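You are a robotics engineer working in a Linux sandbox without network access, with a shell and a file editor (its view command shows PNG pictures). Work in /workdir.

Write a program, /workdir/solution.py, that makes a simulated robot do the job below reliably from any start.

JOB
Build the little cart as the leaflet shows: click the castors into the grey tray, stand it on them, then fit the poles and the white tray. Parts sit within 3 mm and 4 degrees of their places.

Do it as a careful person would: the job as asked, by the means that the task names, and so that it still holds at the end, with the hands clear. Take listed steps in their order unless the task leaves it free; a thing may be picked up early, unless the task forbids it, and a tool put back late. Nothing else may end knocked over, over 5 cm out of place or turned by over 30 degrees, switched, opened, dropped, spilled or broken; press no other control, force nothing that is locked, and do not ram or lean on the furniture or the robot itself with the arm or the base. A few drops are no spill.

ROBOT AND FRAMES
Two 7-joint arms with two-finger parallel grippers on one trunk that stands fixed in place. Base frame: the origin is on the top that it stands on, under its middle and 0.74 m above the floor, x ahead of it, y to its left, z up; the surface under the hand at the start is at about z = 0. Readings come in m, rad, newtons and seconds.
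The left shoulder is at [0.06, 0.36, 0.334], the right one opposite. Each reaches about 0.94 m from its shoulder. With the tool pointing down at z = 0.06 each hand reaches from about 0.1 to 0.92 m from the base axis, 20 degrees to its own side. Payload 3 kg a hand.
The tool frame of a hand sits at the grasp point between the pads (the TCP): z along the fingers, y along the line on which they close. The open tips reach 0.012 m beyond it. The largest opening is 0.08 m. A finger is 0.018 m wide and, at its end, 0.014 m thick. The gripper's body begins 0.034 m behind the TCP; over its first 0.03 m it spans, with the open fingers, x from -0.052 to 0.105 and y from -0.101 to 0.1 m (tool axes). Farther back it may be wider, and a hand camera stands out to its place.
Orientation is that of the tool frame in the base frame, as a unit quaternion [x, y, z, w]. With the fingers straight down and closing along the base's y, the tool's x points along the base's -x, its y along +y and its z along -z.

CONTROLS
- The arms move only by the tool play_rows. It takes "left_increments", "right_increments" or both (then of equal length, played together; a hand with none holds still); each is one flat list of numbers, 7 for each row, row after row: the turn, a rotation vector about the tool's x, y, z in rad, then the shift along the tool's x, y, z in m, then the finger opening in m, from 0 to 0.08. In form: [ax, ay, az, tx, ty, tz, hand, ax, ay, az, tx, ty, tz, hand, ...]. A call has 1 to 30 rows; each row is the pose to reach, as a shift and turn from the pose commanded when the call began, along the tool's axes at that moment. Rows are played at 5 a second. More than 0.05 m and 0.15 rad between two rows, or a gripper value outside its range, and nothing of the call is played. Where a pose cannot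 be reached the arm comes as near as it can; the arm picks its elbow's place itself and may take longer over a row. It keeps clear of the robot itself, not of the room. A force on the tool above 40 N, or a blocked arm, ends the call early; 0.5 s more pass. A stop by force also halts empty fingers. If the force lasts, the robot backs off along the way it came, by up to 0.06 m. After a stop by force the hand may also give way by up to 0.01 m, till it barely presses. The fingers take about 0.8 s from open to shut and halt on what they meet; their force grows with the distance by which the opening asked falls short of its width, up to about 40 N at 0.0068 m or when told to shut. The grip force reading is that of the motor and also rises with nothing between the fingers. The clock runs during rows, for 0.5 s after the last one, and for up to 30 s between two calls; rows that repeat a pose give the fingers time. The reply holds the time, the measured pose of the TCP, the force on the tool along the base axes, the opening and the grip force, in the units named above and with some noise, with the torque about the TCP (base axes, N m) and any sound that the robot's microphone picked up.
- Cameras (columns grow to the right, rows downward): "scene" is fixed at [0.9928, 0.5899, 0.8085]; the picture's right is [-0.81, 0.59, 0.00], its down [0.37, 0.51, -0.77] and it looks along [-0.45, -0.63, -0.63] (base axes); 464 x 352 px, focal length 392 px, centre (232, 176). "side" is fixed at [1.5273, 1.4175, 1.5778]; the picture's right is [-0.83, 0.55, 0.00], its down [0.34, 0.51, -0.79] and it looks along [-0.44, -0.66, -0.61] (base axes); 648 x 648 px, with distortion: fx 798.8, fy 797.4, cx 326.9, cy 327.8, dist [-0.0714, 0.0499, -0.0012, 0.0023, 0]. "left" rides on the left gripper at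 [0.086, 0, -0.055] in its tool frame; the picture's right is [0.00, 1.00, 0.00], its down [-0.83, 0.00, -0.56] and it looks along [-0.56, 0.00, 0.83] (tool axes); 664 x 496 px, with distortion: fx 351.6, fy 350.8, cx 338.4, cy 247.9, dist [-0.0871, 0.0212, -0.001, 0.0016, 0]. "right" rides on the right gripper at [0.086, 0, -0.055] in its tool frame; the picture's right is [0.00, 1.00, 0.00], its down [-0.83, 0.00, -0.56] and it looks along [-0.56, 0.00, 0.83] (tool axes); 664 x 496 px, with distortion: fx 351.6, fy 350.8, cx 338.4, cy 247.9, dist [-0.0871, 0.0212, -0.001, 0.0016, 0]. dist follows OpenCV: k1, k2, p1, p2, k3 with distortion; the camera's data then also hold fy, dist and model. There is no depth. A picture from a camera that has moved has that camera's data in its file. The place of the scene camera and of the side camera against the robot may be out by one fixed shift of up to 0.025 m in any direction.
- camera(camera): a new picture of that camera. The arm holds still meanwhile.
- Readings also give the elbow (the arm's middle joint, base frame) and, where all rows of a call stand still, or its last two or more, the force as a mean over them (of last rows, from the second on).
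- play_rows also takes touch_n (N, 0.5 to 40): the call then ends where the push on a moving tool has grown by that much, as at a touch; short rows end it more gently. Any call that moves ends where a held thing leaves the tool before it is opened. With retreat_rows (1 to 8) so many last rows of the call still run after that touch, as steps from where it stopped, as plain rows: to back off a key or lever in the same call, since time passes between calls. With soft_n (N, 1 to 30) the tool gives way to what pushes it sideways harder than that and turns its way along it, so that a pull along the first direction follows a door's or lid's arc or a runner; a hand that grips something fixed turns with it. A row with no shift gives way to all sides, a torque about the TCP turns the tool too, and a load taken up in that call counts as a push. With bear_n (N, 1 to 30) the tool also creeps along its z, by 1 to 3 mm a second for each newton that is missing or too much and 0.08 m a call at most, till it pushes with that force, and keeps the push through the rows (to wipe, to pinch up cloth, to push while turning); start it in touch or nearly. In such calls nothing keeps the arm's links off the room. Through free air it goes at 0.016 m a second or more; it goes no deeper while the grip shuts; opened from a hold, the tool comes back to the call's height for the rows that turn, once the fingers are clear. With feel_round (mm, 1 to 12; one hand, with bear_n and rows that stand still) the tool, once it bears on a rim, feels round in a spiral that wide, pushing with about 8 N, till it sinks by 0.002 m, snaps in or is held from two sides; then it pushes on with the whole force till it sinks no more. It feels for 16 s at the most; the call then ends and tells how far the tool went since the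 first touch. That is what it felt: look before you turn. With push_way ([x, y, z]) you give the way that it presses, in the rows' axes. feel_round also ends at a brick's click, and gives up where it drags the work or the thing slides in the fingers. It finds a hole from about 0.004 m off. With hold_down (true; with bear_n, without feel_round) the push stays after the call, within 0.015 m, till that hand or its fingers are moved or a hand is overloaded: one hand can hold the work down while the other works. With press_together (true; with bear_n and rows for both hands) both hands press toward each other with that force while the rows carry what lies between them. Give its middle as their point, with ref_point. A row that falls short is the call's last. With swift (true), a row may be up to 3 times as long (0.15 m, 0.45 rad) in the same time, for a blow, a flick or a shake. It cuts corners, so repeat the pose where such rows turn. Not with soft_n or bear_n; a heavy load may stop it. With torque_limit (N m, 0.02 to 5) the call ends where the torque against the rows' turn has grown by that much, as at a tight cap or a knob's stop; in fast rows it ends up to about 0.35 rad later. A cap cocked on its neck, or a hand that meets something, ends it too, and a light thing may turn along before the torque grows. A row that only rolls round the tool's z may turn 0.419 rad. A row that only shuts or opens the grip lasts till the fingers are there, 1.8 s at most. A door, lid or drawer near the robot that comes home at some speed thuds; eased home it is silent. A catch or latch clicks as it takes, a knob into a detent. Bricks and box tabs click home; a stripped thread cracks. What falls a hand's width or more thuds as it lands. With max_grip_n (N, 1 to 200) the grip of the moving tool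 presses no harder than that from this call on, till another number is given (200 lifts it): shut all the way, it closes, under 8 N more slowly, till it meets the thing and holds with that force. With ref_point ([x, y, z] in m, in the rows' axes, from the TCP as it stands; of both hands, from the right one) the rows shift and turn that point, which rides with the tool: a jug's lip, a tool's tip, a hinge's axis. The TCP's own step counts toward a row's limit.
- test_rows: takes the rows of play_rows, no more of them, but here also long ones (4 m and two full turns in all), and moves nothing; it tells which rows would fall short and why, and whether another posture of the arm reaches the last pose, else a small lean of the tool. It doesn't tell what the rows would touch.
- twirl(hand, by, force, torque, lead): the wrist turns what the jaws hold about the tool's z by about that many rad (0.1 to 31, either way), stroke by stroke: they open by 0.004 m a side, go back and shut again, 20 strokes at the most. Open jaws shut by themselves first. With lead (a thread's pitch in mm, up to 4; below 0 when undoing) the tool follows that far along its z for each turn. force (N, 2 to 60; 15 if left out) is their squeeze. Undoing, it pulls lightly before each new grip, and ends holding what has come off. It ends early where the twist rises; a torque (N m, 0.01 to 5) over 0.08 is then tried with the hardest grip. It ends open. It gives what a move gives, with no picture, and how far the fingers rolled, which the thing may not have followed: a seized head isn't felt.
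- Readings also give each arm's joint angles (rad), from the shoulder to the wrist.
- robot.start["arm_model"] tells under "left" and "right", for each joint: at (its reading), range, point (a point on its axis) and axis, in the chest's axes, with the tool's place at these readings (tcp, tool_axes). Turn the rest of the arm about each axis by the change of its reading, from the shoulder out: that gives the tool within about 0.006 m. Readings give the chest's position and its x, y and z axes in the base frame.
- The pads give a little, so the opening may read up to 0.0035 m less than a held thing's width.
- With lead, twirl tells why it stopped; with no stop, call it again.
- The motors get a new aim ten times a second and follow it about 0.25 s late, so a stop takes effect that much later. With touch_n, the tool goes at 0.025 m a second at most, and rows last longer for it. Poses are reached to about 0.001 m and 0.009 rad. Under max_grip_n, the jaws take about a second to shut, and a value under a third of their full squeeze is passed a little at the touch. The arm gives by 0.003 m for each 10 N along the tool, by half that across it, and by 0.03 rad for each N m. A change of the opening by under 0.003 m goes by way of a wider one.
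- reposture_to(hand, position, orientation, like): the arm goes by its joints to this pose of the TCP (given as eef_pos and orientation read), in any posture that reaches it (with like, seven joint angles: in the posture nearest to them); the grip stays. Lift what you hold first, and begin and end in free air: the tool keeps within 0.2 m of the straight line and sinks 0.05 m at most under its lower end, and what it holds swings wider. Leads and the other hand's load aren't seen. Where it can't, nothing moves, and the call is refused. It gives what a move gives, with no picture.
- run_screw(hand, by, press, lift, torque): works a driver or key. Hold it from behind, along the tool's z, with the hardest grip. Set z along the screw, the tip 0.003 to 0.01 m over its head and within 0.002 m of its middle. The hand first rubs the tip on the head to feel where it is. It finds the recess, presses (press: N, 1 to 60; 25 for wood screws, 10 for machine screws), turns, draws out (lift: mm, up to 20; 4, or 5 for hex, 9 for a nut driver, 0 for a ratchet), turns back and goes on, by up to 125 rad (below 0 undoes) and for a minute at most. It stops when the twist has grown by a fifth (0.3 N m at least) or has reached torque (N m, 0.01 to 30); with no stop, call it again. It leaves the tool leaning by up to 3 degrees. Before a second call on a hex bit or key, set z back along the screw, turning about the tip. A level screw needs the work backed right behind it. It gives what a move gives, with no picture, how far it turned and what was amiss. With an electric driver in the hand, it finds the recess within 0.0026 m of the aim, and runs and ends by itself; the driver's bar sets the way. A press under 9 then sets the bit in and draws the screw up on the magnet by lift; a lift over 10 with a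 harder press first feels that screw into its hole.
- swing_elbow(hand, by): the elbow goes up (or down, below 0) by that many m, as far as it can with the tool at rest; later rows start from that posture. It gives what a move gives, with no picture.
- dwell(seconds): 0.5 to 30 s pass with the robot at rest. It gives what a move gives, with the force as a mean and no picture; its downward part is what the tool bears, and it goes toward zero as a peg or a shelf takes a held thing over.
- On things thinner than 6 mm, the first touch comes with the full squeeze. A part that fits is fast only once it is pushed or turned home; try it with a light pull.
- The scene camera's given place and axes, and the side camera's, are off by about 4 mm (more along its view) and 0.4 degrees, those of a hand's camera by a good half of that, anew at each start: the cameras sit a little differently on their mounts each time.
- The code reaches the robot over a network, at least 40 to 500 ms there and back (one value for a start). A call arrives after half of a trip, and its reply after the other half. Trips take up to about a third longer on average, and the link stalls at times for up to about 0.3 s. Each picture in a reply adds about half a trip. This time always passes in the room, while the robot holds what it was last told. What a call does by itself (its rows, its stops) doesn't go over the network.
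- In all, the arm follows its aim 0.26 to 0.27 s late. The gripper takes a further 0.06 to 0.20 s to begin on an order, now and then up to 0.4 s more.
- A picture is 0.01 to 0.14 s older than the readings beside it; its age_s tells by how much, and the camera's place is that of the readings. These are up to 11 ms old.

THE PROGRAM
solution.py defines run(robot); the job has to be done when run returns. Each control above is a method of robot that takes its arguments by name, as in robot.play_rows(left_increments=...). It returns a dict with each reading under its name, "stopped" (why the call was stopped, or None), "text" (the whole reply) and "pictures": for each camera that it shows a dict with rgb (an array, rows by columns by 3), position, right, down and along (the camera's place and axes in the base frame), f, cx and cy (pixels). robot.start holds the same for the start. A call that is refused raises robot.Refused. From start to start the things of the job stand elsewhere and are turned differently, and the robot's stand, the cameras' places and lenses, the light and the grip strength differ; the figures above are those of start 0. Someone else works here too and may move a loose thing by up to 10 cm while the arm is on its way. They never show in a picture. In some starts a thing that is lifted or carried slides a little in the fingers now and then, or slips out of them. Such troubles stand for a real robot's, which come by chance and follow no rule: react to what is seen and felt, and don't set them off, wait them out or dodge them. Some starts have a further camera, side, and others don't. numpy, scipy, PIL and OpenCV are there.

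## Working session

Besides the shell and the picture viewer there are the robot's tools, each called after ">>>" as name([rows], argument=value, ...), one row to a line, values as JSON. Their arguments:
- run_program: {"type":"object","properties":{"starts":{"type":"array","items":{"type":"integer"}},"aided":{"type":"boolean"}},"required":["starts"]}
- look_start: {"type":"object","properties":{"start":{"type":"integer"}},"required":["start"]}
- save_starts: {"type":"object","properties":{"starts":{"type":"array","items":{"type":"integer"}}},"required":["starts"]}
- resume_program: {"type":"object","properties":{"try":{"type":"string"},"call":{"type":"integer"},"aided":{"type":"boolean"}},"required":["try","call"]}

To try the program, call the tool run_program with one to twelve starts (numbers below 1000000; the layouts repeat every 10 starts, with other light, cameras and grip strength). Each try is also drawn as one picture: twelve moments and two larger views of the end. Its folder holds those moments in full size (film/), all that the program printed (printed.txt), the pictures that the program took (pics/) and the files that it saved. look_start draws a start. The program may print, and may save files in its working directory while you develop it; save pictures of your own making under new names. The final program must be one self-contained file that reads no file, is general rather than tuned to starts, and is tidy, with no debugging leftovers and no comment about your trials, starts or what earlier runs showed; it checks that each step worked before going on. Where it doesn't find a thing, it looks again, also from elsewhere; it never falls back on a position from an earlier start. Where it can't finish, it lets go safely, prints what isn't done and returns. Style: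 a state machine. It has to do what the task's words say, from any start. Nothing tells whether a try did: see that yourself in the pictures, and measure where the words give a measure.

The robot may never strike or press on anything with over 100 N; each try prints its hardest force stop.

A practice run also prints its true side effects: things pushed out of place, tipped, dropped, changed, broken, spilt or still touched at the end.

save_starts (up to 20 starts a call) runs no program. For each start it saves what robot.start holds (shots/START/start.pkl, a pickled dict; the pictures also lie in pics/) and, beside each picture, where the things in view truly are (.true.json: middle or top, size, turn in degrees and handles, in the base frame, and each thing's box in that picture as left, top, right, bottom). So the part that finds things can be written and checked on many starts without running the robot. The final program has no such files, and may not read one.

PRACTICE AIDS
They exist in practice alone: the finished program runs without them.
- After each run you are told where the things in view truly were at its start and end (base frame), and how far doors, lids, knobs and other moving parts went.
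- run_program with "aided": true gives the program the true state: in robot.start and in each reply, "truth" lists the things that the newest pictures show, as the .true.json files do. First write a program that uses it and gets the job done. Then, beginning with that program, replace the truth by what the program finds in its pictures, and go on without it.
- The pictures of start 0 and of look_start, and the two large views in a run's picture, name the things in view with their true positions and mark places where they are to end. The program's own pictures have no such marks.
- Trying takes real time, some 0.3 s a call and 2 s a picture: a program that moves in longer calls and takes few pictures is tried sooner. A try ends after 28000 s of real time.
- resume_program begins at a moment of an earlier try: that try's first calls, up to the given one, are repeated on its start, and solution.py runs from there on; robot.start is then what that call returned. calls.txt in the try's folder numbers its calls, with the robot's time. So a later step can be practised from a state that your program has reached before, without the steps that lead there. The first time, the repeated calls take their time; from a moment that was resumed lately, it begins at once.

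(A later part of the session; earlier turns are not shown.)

View /workdir/v/a.png

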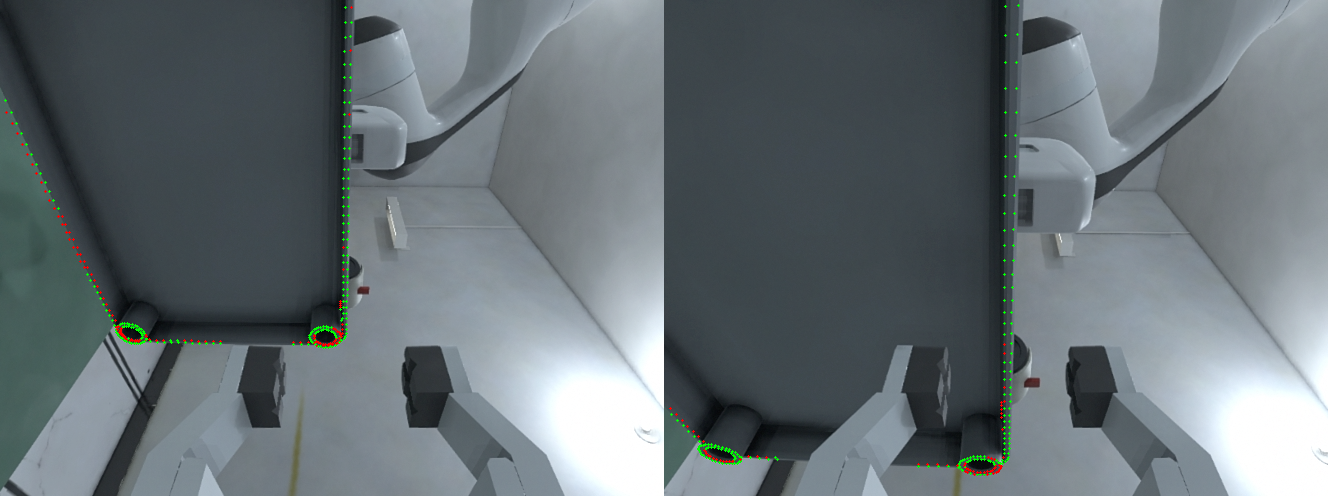

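```bash
cd /workdir; wc -l src/*.py; cat src/a_geometry.py src/b_models.py
```

```text
   224 src/a_geometry.py
   210 src/b_models.py
   234 src/c_pictures.py
   330 src/d_search.py
   369 src/e_arms.py
   292 src/f_scene.py
   201 src/g_planning.py
   506 src/h_job.py
  2366 total
"""Build the little cart: castors into the grey tray, turn it over, poles, white tray.

The parts are found by fitting models of them to the pictures of the hand cameras.  Moves
are planned against those models, and a state machine checks each step before the next.
Lengths are in metres and angles in degrees, unless a name or a docstring says otherwise.
"""
import copy
import itertools
from collections import namedtuple
from functools import cached_property

import cv2
import numpy as np
from scipy.spatial.transform import Rotation


class Trouble(Exception):
    """A step did not go as planned."""


# ---------------------------------------------------------------------------- geometry

X, Y, Z = np.eye(3)
MM = 0.001
DOWN = np.diag([-1.0, 1.0, -1.0])


def unit(v):
    return np.asarray(v, float) / (np.linalg.norm(v, axis=-1, keepdims=True) + 1e-12)


def turn(axis, degrees):
    return cv2.Rodrigues(unit(axis) * np.radians(degrees))[0]


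def pose(position=(0, 0, 0), rotation=None):
    result = np.eye(4)
    result[:3, 3] = position
    if rotation is not None:
        result[:3, :3] = rotation
    return result


def inverse(frame):
    return pose(-frame[:3, :3].T @ frame[:3, 3], frame[:3, :3].T)


def apply(frame, points):
    return np.asarray(points, float) @ frame[:3, :3].T + frame[:3, 3]


def shifted(frame, shift):
    return pose(frame[:3, 3] + shift, frame[:3, :3])


def twist(values):
    """The pose given by a shift and a rotation vector (rad)."""
    return pose(values[:3], cv2.Rodrigues(np.array(values[3:6], float))[0])


def rotation_vector(rotation):
    return cv2.Rodrigues(np.ascontiguousarray(rotation))[0].ravel()


def angle_between(a, b):
    return float(np.degrees(np.arccos(np.clip(unit(a) @ unit(b), -1, 1))))


def gap_between(a, b):
    """Distance and angle between two poses."""
    angle = np.linalg.norm(rotation_vector(a[:3, :3].T @ b[:3, :3]))
    return float(np.linalg.norm(a[:3, 3] - b[:3, 3])), float(np.degrees(angle))


def heading(vector):
    return float(np.degrees(np.arctan2(vector[1], vector[0])))


def wrapped(degrees, period=360.0):
    return (degrees + period / 2) % period - period / 2


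def axes(z, x_hint=None):
    """The rotation whose z is given and whose x lies nearest to the hint."""
    z = unit(z)
    if x_hint is None:
        x_hint = X if abs(z[0]) < 0.9 else Y
    y = unit(np.cross(z, x_hint))
    return np.column_stack([np.cross(y, z), y, z])


def tool(position, yaw=0.0, pitch=0.0):
    """A tool pose: fingers down, pitched about their closing line, turned about the vertical."""
    return pose(position, turn(Z, yaw) @ turn(Y, pitch) @ DOWN)


def tilt(frame):
    """How far a tool leans from fingers down."""
    return angle_between(frame[:3, 2], -Z)


def yaw_of(frame):
    """How far a tool is turned about the vertical."""
    return np.degrees(np.arctan2(-frame[..., 1, 0] - frame[..., 0, 1], frame[..., 1, 1] - frame[..., 0, 0]))


def glide(start, end, step, swing, extra_turn=0.0):
    """The poses along a straight move, at most a step and a swing (degrees) apart."""
    lean, end_lean = (rotation_vector(turn(Z, -yaw_of(frame)) @ frame[:3, :3] @ DOWN) for frame in (start, end))
    yaw, spin = yaw_of(start), wrapped(yaw_of(end) - yaw_of(start)) + extra_turn
    way = end[:3, 3] - start[:3, 3]
    angle = np.hypot(spin, np.degrees(np.linalg.norm(end_lean - lean)))
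    count = int(np.ceil(max(np.linalg.norm(way) / step, angle / swing, 1)))
    return [pose(start[:3, 3] + share * way,
                 turn(Z, yaw + share * spin) @ cv2.Rodrigues(lean + share * (end_lean - lean))[0] @ DOWN)
            for share in np.arange(1, count + 1) / count]


class Solid:
    """A box, or a rod along its own z, for lines of sight and for clearances."""

    def __init__(self, frame, half, is_rod=False):
        self.frame, self.half, self.is_rod = frame, np.array(half, float), is_rod

    def moved(self, frame):
        return Solid(frame @ self.frame, self.half, self.is_rod)

    @cached_property
    def bounds(self):
        reach = np.abs(self.frame[:3, :3]) @ self.half
        return np.array([self.frame[:3, 3] - reach, self.frame[:3, 3] + reach])

    def distance(self, points):
        local = np.abs((points - self.frame[:3, 3]) @ self.frame[:3, :3])
        if self.is_rod:
            over = np.stack([np.hypot(local[..., 0], local[..., 1]), local[..., 2]], -1) - self.half[1:]
        else:
            over = local - self.half
        return np.linalg.norm(np.maximum(over, 0), axis=-1) + np.minimum(over.max(-1), 0)

    def hides(self, eye, points, grown=0.0):
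        """Which of the points lie behind this solid, seen from the eye."""
        half = np.maximum(self.half + grown, 1e-5)
        start = (eye - self.frame[:3, 3]) @ self.frame[:3, :3]
        ray = (points - eye) @ self.frame[:3, :3] + 1e-12
        a, b = (-half - start) / ray, (half - start) / ray
        enter, leave = np.minimum(a, b), np.maximum(a, b)
        if not self.is_rod:
            enter, leave = enter.max(-1), leave.min(-1)
            return (enter < leave) & (enter < 1) & (leave > 0)
        square = (ray[..., :2] ** 2).sum(-1)
        middle = -(ray[..., :2] * start[..., :2]).sum(-1) / square
        spread = middle ** 2 - ((start[..., :2] ** 2).sum(-1) - half[0] ** 2) / square
        root = np.sqrt(np.maximum(spread, 0))
        enter, leave = np.maximum(enter[..., 2], middle - root), np.minimum(leave[..., 2], middle + root)
        return (spread > 0) & (enter < leave) & (enter < 1) & (leave > 0)

    def skin(self, spacing):
        """Points that cover the surface, and their outward normals."""
        def spread(half):
            return np.linspace(-half, half, int(np.ceil(2 * half / spacing)) + 1)

        points, normals = [], []
        if self.is_rod:
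            radius, half = self.half[1:]
            for r, heights, on_end in [(radius, spread(half), False)] + [
                    (r, (-half, half), True) for r in np.arange(radius - spacing / 2, 0, -spacing)]:
                around = np.linspace(0, 2 * np.pi, max(4, int(2 * np.pi * r / spacing)), endpoint=False)
                for a, z in itertools.product(around, heights):
                    points.append([r * np.cos(a), r * np.sin(a), z])
                    normals.append(Z * np.sign(z) if on_end else [np.cos(a), np.sin(a), 0])
        else:
            for k, side in itertools.product(range(3), (-1, 1)):
                ranges = [[side * h] if i == k else spread(h) for i, h in enumerate(self.half)]
                face = list(itertools.product(*ranges))
                points += face
                normals += [side * np.eye(3)[k]] * len(face)
        return apply(self.frame, points), np.array(normals) @ self.frame[:3, :3].T


def box(xs, ys, zs):
    """A box from its ranges in mm."""
    ranges = np.array([xs, ys, zs], float) * MM
    return Solid(pose(ranges.mean(1)), np.abs(ranges[:, 1] - ranges[:, 0]) / 2)


def rod(a, b, radius):
    """A rod from its ends and radius in mm."""
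    a, b = np.array(a, float) * MM, np.array(b, float) * MM
    return Solid(pose((a + b) / 2, axes(b - a)), [radius * MM, radius * MM, np.linalg.norm(b - a) / 2], True)


def hidden(solids, eye, points, grown=0.0):
    """Which of the points lie behind one of the solids, seen from the eye."""
    result, sights = np.zeros(len(points), bool), unit(points - eye)
    for solid in solids:
        centre = solid.frame[:3, 3] - eye
        beside = centre @ centre - np.linalg.norm(solid.half + abs(grown)) ** 2
        near = np.flatnonzero(sights @ centre > (np.sqrt(beside) if beside > 0 else -np.inf))
        if len(near):
            result[near] |= solid.hides(eye, points[near], grown)
    return result


def skin_of(solids, spacing):
    return np.vstack([solid.skin(spacing)[0] for solid in solids])


def clearance(solids, points, limit=0.05):
    """The least distance from the points to the solids, counted up to a limit."""
    points = points.reshape(-1, 3)
    columns = np.ascontiguousarray(points.T)
    bounds = np.array([solid.bounds for solid in solids])
    gaps = np.maximum(bounds[:, 0] - columns.max(1), columns.min(1) - bounds[:, 1]).max(1)
    for k in np.argsort(gaps):
        reach = max(limit, 0)
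        if gaps[k] > reach:
            break
        near = ((columns > bounds[k, 0, :, None] - reach) & (columns < bounds[k, 1, :, None] + reach)).all(0)
        if near.any():
            limit = min(limit, solids[k].distance(points[near]).min())
    return limit


# ------------------------------------------------------------------------------ models
# An edge is a set of rows: point, tangent, outward direction, and whether the outward side
# is the brighter (1), the darker (-1) or either (0).  Shapes are written in mm.

def ring(centre, axis, radius, shade=0, arc=(0, 360), spacing=2.0, x_hint=None):
    count = max(3, int(np.radians(arc[1] - arc[0]) * radius / spacing))
    a = np.radians(arc[0] + (np.arange(count) + 0.5) / count * (arc[1] - arc[0]))
    frame = axes(axis, x_hint)
    outward = np.column_stack([np.cos(a), np.sin(a), 0 * a]) @ frame.T
    points = (np.array(centre) + radius * outward) * MM
    return np.column_stack([points, np.cross(frame[:, 2], outward), outward, np.full(count, shade)])


def line(a, b, outward, shade=0, spacing=6.0):
    a, b = np.array(a, float), np.array(b, float)
    count = max(2, int(np.linalg.norm(b - a) / spacing))
    points = (a + ((np.arange(count) + 0.5) / count)[:, None] * (b - a)) * MM
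    return np.column_stack([points, np.tile(np.r_[unit(b - a), unit(outward), shade], (count, 1))])


def outline(xs, ys, z, corner=0.0, shade=0, spacing=6.0):
    """A level rectangle with rounded corners."""
    edges = []
    for x, side in zip(xs, (-X, X)):
        edges.append(line((x, ys[0] + corner, z), (x, ys[1] - corner, z), side, shade, spacing))
    for y, side in zip(ys, (-Y, Y)):
        edges.append(line((xs[0] + corner, y, z), (xs[1] - corner, y, z), side, shade, spacing))
    if corner:
        for (i, j), start in zip(((1, 1), (0, 1), (0, 0), (1, 0)), range(0, 360, 90)):
            centre = (xs[i] + corner * (1 - 2 * i), ys[j] + corner * (1 - 2 * j), z)
            edges.append(ring(centre, Z, corner, shade, (start, start + 90), spacing / 2))
    return np.vstack(edges)


class Model:
    """The solids of a thing, its fixed edges, and the rods whose flanks show as edges.

    A flank is (rod, shade, lowest z, highest z).  The screens are what hides an edge.
    """

    def __init__(self, solids, edges, flanks=(), spacing=2.0, screens=None):
        self.solids, self.edges, self.flanks, self.spacing = solids, np.vstack(edges), flanks, spacing
        self.screens = solids if screens is None else screens

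    def at(self, frame):
        return [solid.moved(frame) for solid in self.solids]

    def edges_toward(self, eye):
        return self.edges

    def seen_from(self, eye):
        """The edges that show from a point given in the model's own frame."""
        edges = [self.edges_toward(eye)]
        for solid, shade, lowest, highest in self.flanks:
            centre, axis, (radius, half) = solid.frame[:3, 3], solid.frame[:3, 2], solid.half[1:]
            toward = (eye - centre) - ((eye - centre) @ axis) * axis
            cosine = radius / (np.linalg.norm(toward) + 1e-9)
            for side in (-1, 1) if cosine < 0.9 else ():
                outward = cosine * unit(toward) + side * np.sqrt(1 - cosine ** 2) * np.cross(axis, unit(toward))
                ends = [(centre + radius * outward + end * half * axis) / MM for end in (-1, 1)]
                flank = line(*ends, outward, shade, self.spacing)
                edges.append(flank[(flank[:, 2] > lowest * MM) & (flank[:, 2] < highest * MM)])
        edges = np.vstack(edges)
        return edges[~hidden(self.screens, eye, edges[:, :3], -0.3 * MM)]


# A tray: origin between the tops of its corner posts, z out of the open side, x along it.
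CORNERS = [(-123, -78), (123, -78), (123, 78), (-123, 78)]
POSTS = np.array([(x, y, 0) for x, y in CORNERS]) * MM
RIB_Y = 0.040
WALL_Y = 0.093
SOCKET_DEPTH = 0.024
WHITE_SOCKET_DEPTH = 0.020


class Tray(Model):
    """A tray, which shows other edges on its open side than on its belly."""

    def __init__(self, height, rim, belly, inside, holes):
        shell = [box((-134, 134), (-89, 89), (belly, belly + 3))]
        for side in (-1, 1):
            shell += [box((-125, 125), (91.5 * side, 94.5 * side), (belly, rim)),
                      box((136.5 * side, 139.5 * side), (-80, 80), (belly, rim)),
                      box((-100, 100), (38 * side, 42 * side), (1.2 - height, belly))]
        posts = [rod((x, y, -height), (x, y, 0), 12) for x, y in CORNERS]
        cores = [rod((x, y, 2.5 - height), (x, y, -2.5), 12) for x, y in CORNERS]
        walls = [outline((-139.5, 139.5), (-94.5, 94.5), z, 15.7) for z in (rim, belly)]
        super().__init__(shell + posts, inside + walls, [(post, 0, -height, belly - 1) for post in posts], 2.5, shell + cores)
        ribs = [outline((-99.6, 99.6), (y - 1.9, y + 1.9), 1.2 - height, 0, -1) for y in (-40, 40)]
        self.underside = np.vstack([ring((x, y, -height), Z, 12, -1) for x, y in CORNERS] + holes + ribs + walls)
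        self.hull = box((-139.5, 139.5), (-94.5, 94.5), (belly, rim))
        self.height, self.rim = height * MM, rim * MM

    def edges_toward(self, eye):
        return self.edges if eye[2] > self.hull.frame[2, 3] else self.underside


GREY_TRAY = Tray(42, -6.1, -28,
                 [ring((x, y, 0), Z, radius, shade) for x, y in CORNERS for radius, shade in ((12, -1), (8.65, 1))]
                 + [outline((-136.7, 136.7), (-91.7, 91.7), -6, 13, 1)],
                 [ring((x, y, -40.6), Z, 4.2, 1, spacing=1.0) for x, y in CORNERS])
WHITE_TRAY = Tray(41, -0.5, -21.5,
                  [ring((x, y, 0), Z, 11.8, -1) for x, y in CORNERS]
                  + [outline((-136.4, 136.4), (-91.4, 91.4), -0.5, 13, 1)],
                  [ring((x, y, -41), Z, 8.65, 1) for x, y in CORNERS])

# The parts board: origin under its middle, x from the poles' block to the castors' block.
BOARD_BLOCKS = [((-155, 155), (-95, 95), 8.4), ((15, 135), (-70, 70), 24.8), ((-140, -20), (-70, 70), 39)]
BOARD_HOLES = [(x, y) for x in (115, 35) for y in (40, -40)]
BOARD = Model([box(xs, ys, (0, z)) for xs, ys, z in BOARD_BLOCKS],
              [outline(xs, ys, z) for xs, ys, z in BOARD_BLOCKS]
              + [ring((x, y, 24.8), Z, 4.65, 1, spacing=1.5) for x, y in BOARD_HOLES])
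BOARD_POLE_HOLES = [(x, y) for x in (-45, -115) for y in (40, -40)]
BOARD_HOLE_MOUTHS = [rod((x, y, 38), (x, y, 40), 9) for x, y in BOARD_POLE_HOLES]

# A castor: origin in the middle of the axle, z along the stem, x toward the stem's side.
WHEEL_RADIUS = 0.0205
WHEEL_WIDTH = 0.036
SHOULDER = np.array([0.010, 0.0, 0.0265])
STEM_TIP = np.array([0.010, 0.0, 0.0385])
WHEEL = rod((0, -18, 0), (0, 18, 0), 20.5)
HOOD = rod((0, -16.9, 0), (0, 16.9, 0), 22.4)
HOOD_LIP = -5.0
NECK = rod((10, 0, 10), (10, 0, 26.5), 10.3)
STEM = rod((10, 0, 26.5), (10, 0, 38.5), 3.9)
TAB = box((-29.2, -16), (-3.5, 3.5), (12, 15.8))


def castor():
    edges = [ring((10, 0, 26.4), Z, 9.8, spacing=1.5), ring((10, 0, 38.2), Z, 3.5, spacing=0.7)]
    edges += [line((-29.2, -3.5, z), (-29.2, 3.5, z), -X, 0, 1.5) for z in (12, 15.8)]
    flanks = [(rod((0, -4.1, 0), (0, 4.1, 0), 19.8), 0, -30, HOOD_LIP), (HOOD, 0, HOOD_LIP, 30),
              (NECK, 0, 17, 25.5), (STEM, 0, 26.5, 37.5)]
    for side in (-1, 1):
        hub = ring((0, 4.1 * side, 0), Y, 19.8, -1, (16, 164), 1.5, X)
        hub[:, 6:9] = side * Y
        edges += [hub, ring((0, 17.55 * side, 0), Y, 20.05, 1, (16, 164), 1.5, X),
                  ring((0, 17.7 * side, 0), Y, 20, 1, (167, 373), 2, X),
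                  ring((0, 16.9 * side, 0), Y, 22.4, 0, (167, 373), 2, X)]
        edges += [line((x * side, -16.9, z), (x * side, 16.9, z), -Z, 0, 2) for x, z in ((21.83, -5.04), (20.36, -4.7))]
        edges += [line((-29.2, 3.5 * side, z), (-19, 3.5 * side, z), side * Y, 0, 1.5) for z in (12, 15.8)]
        flanks.append((rod((0, 4.1 * side, 0), (0, 16.5 * side, 0), 20.5), 1, -30, HOOD_LIP))
    screens = [rod((0, -17.5, 0), (0, 17.5, 0), 19.6), rod((10, 0, 10), (10, 0, 26), 9.7),
               rod((10, 0, 26), (10, 0, 38), 3.6), TAB]
    screens += [rod((x, -16.8, z), (x, 16.8, z), 17.5) for x, z in ((-3.7, 2.8), (0, 4.6), (3.7, 2.8))]
    return Model([rod((0, -18, 1), (0, 18, 1), 21.5), NECK, STEM], edges, flanks, 1.5, screens)


def castor_paint():
    """Rows of point, normal and paint on a castor: 0 is dark, 1 light, 2 either of them, 3 red."""
    def painted(solid, paint, spacing, keep):
        points, normals = solid.skin(spacing * MM)
        return np.column_stack([points, normals, np.full(len(points), paint)])[keep(points, np.abs(normals[:, 1]) > 0.9)]

    def tread(points, on_end):
        return ~on_end & (points[:, 2] < (HOOD_LIP - 1) * MM)

    def outside(points, _):
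        return HOOD.distance(points) > 0

    return np.vstack([
        painted(rod((0, -15.6, 0), (0, -6.8, 0), 20), 0, 4.5, tread),
        painted(rod((0, 6.8, 0), (0, 15.6, 0), 20), 0, 4.5, tread),
        painted(rod((0, -2, 0), (0, 2, 0), 19.5), 1, 4.5, tread),
        painted(rod((0, -17.5, 0), (0, 17.5, 0), 19.5), 0, 4.5, lambda _, on_end: on_end),
        painted(rod((0, -15, 0), (0, 15, 0), 22), 1, 4.5, lambda p, on_end: ~on_end & (p[:, 2] > (HOOD_LIP + 1) * MM)),
        painted(rod((10, 0, 10), (10, 0, 25.5), 9), 2, 4.5, outside),
        painted(rod((10, 0, 28), (10, 0, 37), 3), 2, 3.0, outside),
        painted(box((-28.5, -20), (-2.4, 2.4), (13, 15)), 3, 2.5, outside)])


CASTOR = castor()
CASTOR_PAINT = castor_paint()

# A pole: origin in its middle, z along it.
POLE_LENGTH = 0.180
POLE_RADIUS = 0.008
POLE = Model([rod((0, 0, -90), (0, 0, 90), 8)],
             [ring((0, 0, z * end), Z, radius, spacing=1.0) for z, radius in ((87.5, 8), (90, 6.3)) for end in (-1, 1)],
             [(rod((0, 0, -87), (0, 0, 87), 8), 0, -90, 90)], 4.0,
             [rod((0, 0, -87.5), (0, 0, 87.5), 8), rod((0, 0, -90), (0, 0, 90), 6.3)])

# Where the parts sit on the board and in the grey tray, in the frames of these.
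BOARD_CASTOR_SEATS = [pose(np.array([x, y, 25]) * MM, turn(X, 180)) @ pose(-SHOULDER) for x, y in BOARD_HOLES]
BOARD_POLE_SEATS = [pose(np.array([x, y, 99]) * MM) for x, y in BOARD_POLE_HOLES]
CART_CASTOR_SEATS = [pose([x * MM, y * MM, -GREY_TRAY.height], turn(Z, 90)) @ pose(-SHOULDER) for x, y in CORNERS]
CART_POLE_SEATS = [pose([x * MM, y * MM, POLE_LENGTH / 2 - SOCKET_DEPTH]) for x, y in CORNERS]


def finger_solids(opening):
    """The two fingers in the tool's frame."""
    inner = opening / 2 / MM
    solids = []
    for side in (-1, 1):
        solids.append(box((-9, 9), (side * inner, side * (inner + 14)), (-8, 12)))
        shank = pose(np.array([0, side * (inner + 16), -19]) * MM, turn(X, 26 * side))
        solids.append(Solid(shank, np.array([10.5, 4.5, 15]) * MM))
        solids.append(box((-11, 11), (side * (inner + 11), side * (inner + 27)), (-36, -24)))
    return solids


CAMERA_AT = np.array([0.086, 0.0, -0.055])
CAMERA_LOOKS = unit([-0.56, 0.0, 0.83])
HAND_SOLIDS = [box((-21, 21), (-101, 101), (-70, -34)), box((-29, 29), (-101, 101), (-108, -70)),
               box((-53, -21), (-19, 19), (-79, -41)), rod((25, 0, -95), (88, 0, -70), 6),
               Solid(pose(np.array([93, 0, -65]) * MM, turn(Y, -34)), np.array([13, 17, 13]) * MM),
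               box((-38, 38), (-94, 0), (-150, -110)), box((-6, 6), (0, 104), (-130, -108)),
               rod((0, 0, -108), (0, 0, -295), 47)]
```

```bash
cd /workdir; cat src/c_pictures.py
```

```text
# ---------------------------------------------------------------------------- pictures

# Tints are log(red / green) and log(blue / green), counted from white.
WOOD = np.array([0.21, -0.30])
RED = np.array([0.60, -0.10])


class Lens:
    """What is learnt about one hand camera: how it sits on its mount, and its colours."""

    def __init__(self):
        self.correction = np.eye(4)
        self.white = None
        self.table = None

    def learn_colours(self, pictures):
        """Take white from the open fingers, and the table's tint from the commonest one below."""
        shanks = [(0.0105, 0.0565 * side, -0.02) for side in (-1, 1)]
        self.white = np.median([p.read(p.colours, p.project(apply(p.tool, shanks))) for p in pictures], (0, 1))
        spots = np.array(list(itertools.product(np.arange(0.3, 0.7, 0.01), np.arange(-0.6, 0.5, 0.01), [0.0])))
        tints = np.vstack([p.read(p.tint, p.project(spots[p.shows(spots)])) for p in pictures])
        tints = tints[(np.linalg.norm(tints, axis=1) > 0.12) & (tints @ WOOD < 0.5 * WOOD @ WOOD)]
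        if len(tints) < 100:
            raise Trouble("the table top does not show")
        self.table = np.median(tints, 0)


class Picture:
    """One picture of a hand camera, with the solids of the robot and of the hand's load that block its view."""

    def __init__(self, data, lens, tool_pose, robot=(), load=()):
        self.lens, self.tool, self.robot, self.load = lens, tool_pose, robot, load
        self.rgb = data["rgb"].astype(np.float32)
        left, _, right = np.linalg.svd(np.column_stack([data["right"], data["down"], data["along"]]))
        self.given = pose(data["position"], left @ right)
        self.focal = np.array([data["f"], data.get("fy", data["f"])], float)
        self.centre = np.array([data["cx"], data["cy"]], float) - 0.5
        self.dist = np.array(data.get("dist", np.zeros(5)), float)
        self.size = np.array(self.rgb.shape[1::-1])
        self.smooth = cv2.GaussianBlur(self.rgb, (0, 0), 0.7)
        logs = np.log(self.smooth + 6)
        self.colours = np.dstack([logs[..., ::2] - logs[..., 1:2], logs.mean(-1)])

    @property
    def tint(self):
        return self.colours[..., :2] - self.lens.white[:2]

    def share_of(self, tint):
        """How far each pixel is on the way from white to this tint, from 0 to 1."""
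        return np.clip(self.tint @ (tint / (tint @ tint)), 0, 1).astype(np.float32)

    @property
    def frame(self):
        return self.given @ self.lens.correction

    @property
    def eye(self):
        return self.frame[:3, 3]

    def pixels(self, local):
        """Where points given in the camera's own frame show."""
        depth = np.maximum(local[..., 2], 1e-3)
        x, y = np.clip(local[..., 0] / depth, -2, 2), np.clip(local[..., 1] / depth, -2, 2)
        k1, k2, p1, p2, k3 = self.dist
        r2 = x * x + y * y
        radial = 1 + r2 * (k1 + r2 * (k2 + r2 * k3))
        bent = np.stack([x * radial + 2 * p1 * x * y + p2 * (r2 + 2 * x * x),
                         y * radial + p1 * (r2 + 2 * y * y) + 2 * p2 * x * y], -1)
        return np.where((local[..., 2] > 0.01)[..., None], bent * self.focal + self.centre, -1e3)

    def project(self, points):
        return self.pixels(apply(inverse(self.frame), points))

    def rays(self, pixels):
        """The directions in which these pixels look."""
        plain = ((pixels - self.centre) / self.focal).reshape(-1, 1, 2)
        plain = cv2.undistortPoints(plain, np.eye(3), self.dist).reshape(pixels.shape)
        return np.insert(plain, 2, 1.0, -1) @ self.frame[:3, :3].T

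    def inside(self, pixels, margin=3):
        return ((pixels > margin) & (pixels < self.size - 1 - margin)).all(-1)

    def shows(self, points, screens=()):
        """Which points are in the picture and behind neither the robot, its load nor the given solids."""
        shown = self.inside(self.project(points))
        for solids, grown in ((self.robot, 2 * MM), (self.load, MM), (screens, -0.5 * MM)):
            shown[shown] = ~hidden(solids, self.eye, points[shown], grown)
        return shown

    def of_the_load(self):
        """The same picture, for a look at what the hand holds."""
        twin = copy.copy(self)
        twin.load = ()
        return twin

    @staticmethod
    def read(image, pixels):
        flat = pixels.reshape(-1, 2).astype(np.float32)
        count = len(flat)
        flat = np.vstack([flat, np.zeros((256 - count % 256, 2), np.float32)]).reshape(-1, 256, 2)
        values = cv2.remap(image, flat, None, cv2.INTER_LINEAR, borderMode=cv2.BORDER_REPLICATE)
        return values.reshape(-1, *image.shape[2:])[:count].reshape(pixels.shape[:-1] + image.shape[2:])

    def step_across(self, pixels, normals, shades, reach):
        """Look along the normals for the step in colour that best matches each edge point.

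        Returns how far out it lies, in pixels, and how strong it is.
        """
        far = np.ceil(2.5 * reach.max(initial=1.0)) + 1.5
        offsets = np.arange(-far, far + 0.1, 0.5)
        spots = pixels[:, None] + offsets[:, None] * normals[:, None]
        along = normals[:, None, ::-1] * (1, -1)
        colours = sum(self.read(self.smooth, spots + k * along) for k in (-1, 0, 1)) / 3
        change = colours[:, 2:] - colours[:, :-2]
        level = colours.mean((1, 2))[:, None] + 25
        bright = change.mean(-1)
        tint = np.linalg.norm(change - bright[..., None], axis=-1)
        wanted = np.where(shades[:, None] * bright >= 0, np.abs(bright), 0)
        strength = np.hypot(wanted, 1.5 * tint) / level
        before, middle, after = strength[:, :-2], strength[:, 1:-1], strength[:, 2:]
        places = offsets[2:-2]
        merit = np.where((middle >= before) & (middle > after), np.sqrt(middle), 0)
        best = (merit * np.exp(-0.5 * (places / reach[:, None]) ** 2)).argmax(1)
        rows = np.arange(len(pixels))
        before, middle, after = before[rows, best], middle[rows, best], after[rows, best]
        fine = np.clip(0.25 * (before - after) / np.minimum(before - 2 * middle + after, -1e-6), -0.25, 0.25)
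        return places[best] + fine, middle * (merit[rows, best] > 0)


class Sighting:
    """The edges of a model matched to one picture."""

    def __init__(self, picture, model, to_camera, within=0.0, screens=()):
        self.picture = picture
        edges = model.seen_from(inverse(to_camera)[:3, 3])
        edges = edges[picture.shows(apply(picture.frame @ to_camera, edges[:, :3]), screens)]
        self.points = edges[:, :3]
        pixels = self.project(to_camera)
        tangents, outward = (picture.pixels(apply(to_camera, self.points + 0.1 * MM * edges[:, k:k + 3])) - pixels
                             for k in (3, 6))
        normals = unit(tangents)[:, ::-1] * (1, -1)
        self.normals = normals * np.where((normals * outward).sum(1) < 0, -1, 1)[:, None]
        scale = picture.focal[0] / apply(to_camera, self.points)[:, 2]
        self.reach, self.tolerance = np.clip(within * scale, 1.0, 20.0), np.maximum(0.45 * MM * scale, 1.0)
        self.lengths = np.minimum(np.linalg.norm(tangents, axis=1) / (0.1 * MM * scale), 1.0)
        self.offsets, self.strengths = picture.step_across(pixels, self.normals, edges[:, 9], self.reach)
        self.targets = (pixels * self.normals).sum(1) + self.offsets
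        self.weights = self.lengths * np.clip(self.strengths / 0.05, 0, 1)

    def project(self, to_camera):
        return self.picture.pixels(apply(to_camera, self.points))

    def misses(self, to_camera):
        return (self.project(to_camera) * self.normals).sum(1) - self.targets

    def agreeing(self):
        return (np.abs(self.offsets) < self.tolerance) * np.clip(self.strengths / 0.03, 0, 1)


def adjust(views, to_camera, sigmas, spread, screens=()):
    """Find the values that lay the models' edges on those of the pictures.

    views lists (picture, model); to_camera(values, k) is the model's pose in the camera of
    view k; sigmas is the scatter expected of each value, and spread how far an edge may lie
    from its place at first.  Returns the values and the sightings at them.
    """
    sigmas = np.array(sigmas, float)
    values = np.zeros(len(sigmas))
    nudges = np.eye(len(sigmas)) * 1e-5

    def sight(within):
        return [Sighting(picture, model, to_camera(values, k), within, screens)
                for k, (picture, model) in enumerate(views)]

    for within in [spread, *np.geomspace(spread, 0.0004, 2 + int(np.log(spread / 0.0004) / 0.5)), 0.0]:
        sightings = sight(within)

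        def misses(at):
            return np.concatenate([s.misses(to_camera(at, k)) for k, s in enumerate(sightings)])

        miss = misses(values)
        slopes = np.column_stack([(misses(values + nudge) - miss) / 1e-5 for nudge in nudges])
        trust = np.concatenate([s.weights for s in sightings]) * 0.25
        reach = np.concatenate([s.reach for s in sightings])
        step = np.zeros(len(sigmas))
        for _ in range(5):
            weights = trust / (1 + ((miss + slopes @ step) / (0.5 * reach)) ** 2) ** 2
            weighted = slopes.T * weights
            step = -np.linalg.solve(weighted @ slopes + np.diag(sigmas ** -2), weighted @ miss + values / sigmas ** 2)
        values = values + step
    return values, sight(0.0)


def support(sightings):
    """The share of the edges in view that lie on an edge of the picture."""
    return float(sum(s.lengths @ s.agreeing() for s in sightings) / max(sum(s.lengths.sum() for s in sightings), 32))


# How far a thing may lie from where it is expected: along three axes, then about them (rad).
FLAT = (0.02, 0.02, 0.001, 0.002, 0.002, 0.1)
IN_A_HOLE = (0.002, 0.002, 0.001, 0.05, 0.05, 0.1)
NEAR = (0.003, 0.003, 0.003, 0.05, 0.05, 0.05)
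IN_HAND = (0.004, 0.001, 0.004, 0.04, 0.08, 0.05)
TILTED = (0.005, 0.005, 0.01, 0.08, 0.08, 0.05)
FREE = (0.02, 0.02, 0.02, 0.2, 0.2, 0.2)


def fit(model, guess, pictures, sigmas=FREE, spread=0.005, screens=(), pivot=None):
    """The pose near the guess at which the model matches the pictures, and its support.

    The sigmas count in the frame of the pivot, which is the guess itself unless given.
    """
    pivot = guess if pivot is None else pivot
    starts, local = [inverse(picture.frame) @ pivot for picture in pictures], inverse(pivot) @ guess
    values, sightings = adjust([(picture, model) for picture in pictures], lambda v, k: starts[k] @ twist(v) @ local,
                               sigmas, spread, screens)
    return pivot @ twist(values) @ local, support(sightings)


def best_of(fits):
    return max(fits, key=lambda found: found[1])


def calibrate(lens, pictures, model, guess):
    """Correct the camera's seat on its mount from views of one tray from several sides."""
    starts = [inverse(picture.given) @ guess for picture in pictures]
    before = inverse(lens.correction)
    values, sightings = adjust([(picture, model) for picture in pictures],
                               lambda v, k: twist(v[:6]) @ before @ starts[k] @ twist(v[6:]),
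                               (0.003,) * 3 + (0.005,) * 3 + FLAT, 0.006)
    lens.correction = inverse(twist(values[:6]) @ before)
    return guess @ twist(values[6:]), support(sightings)
```

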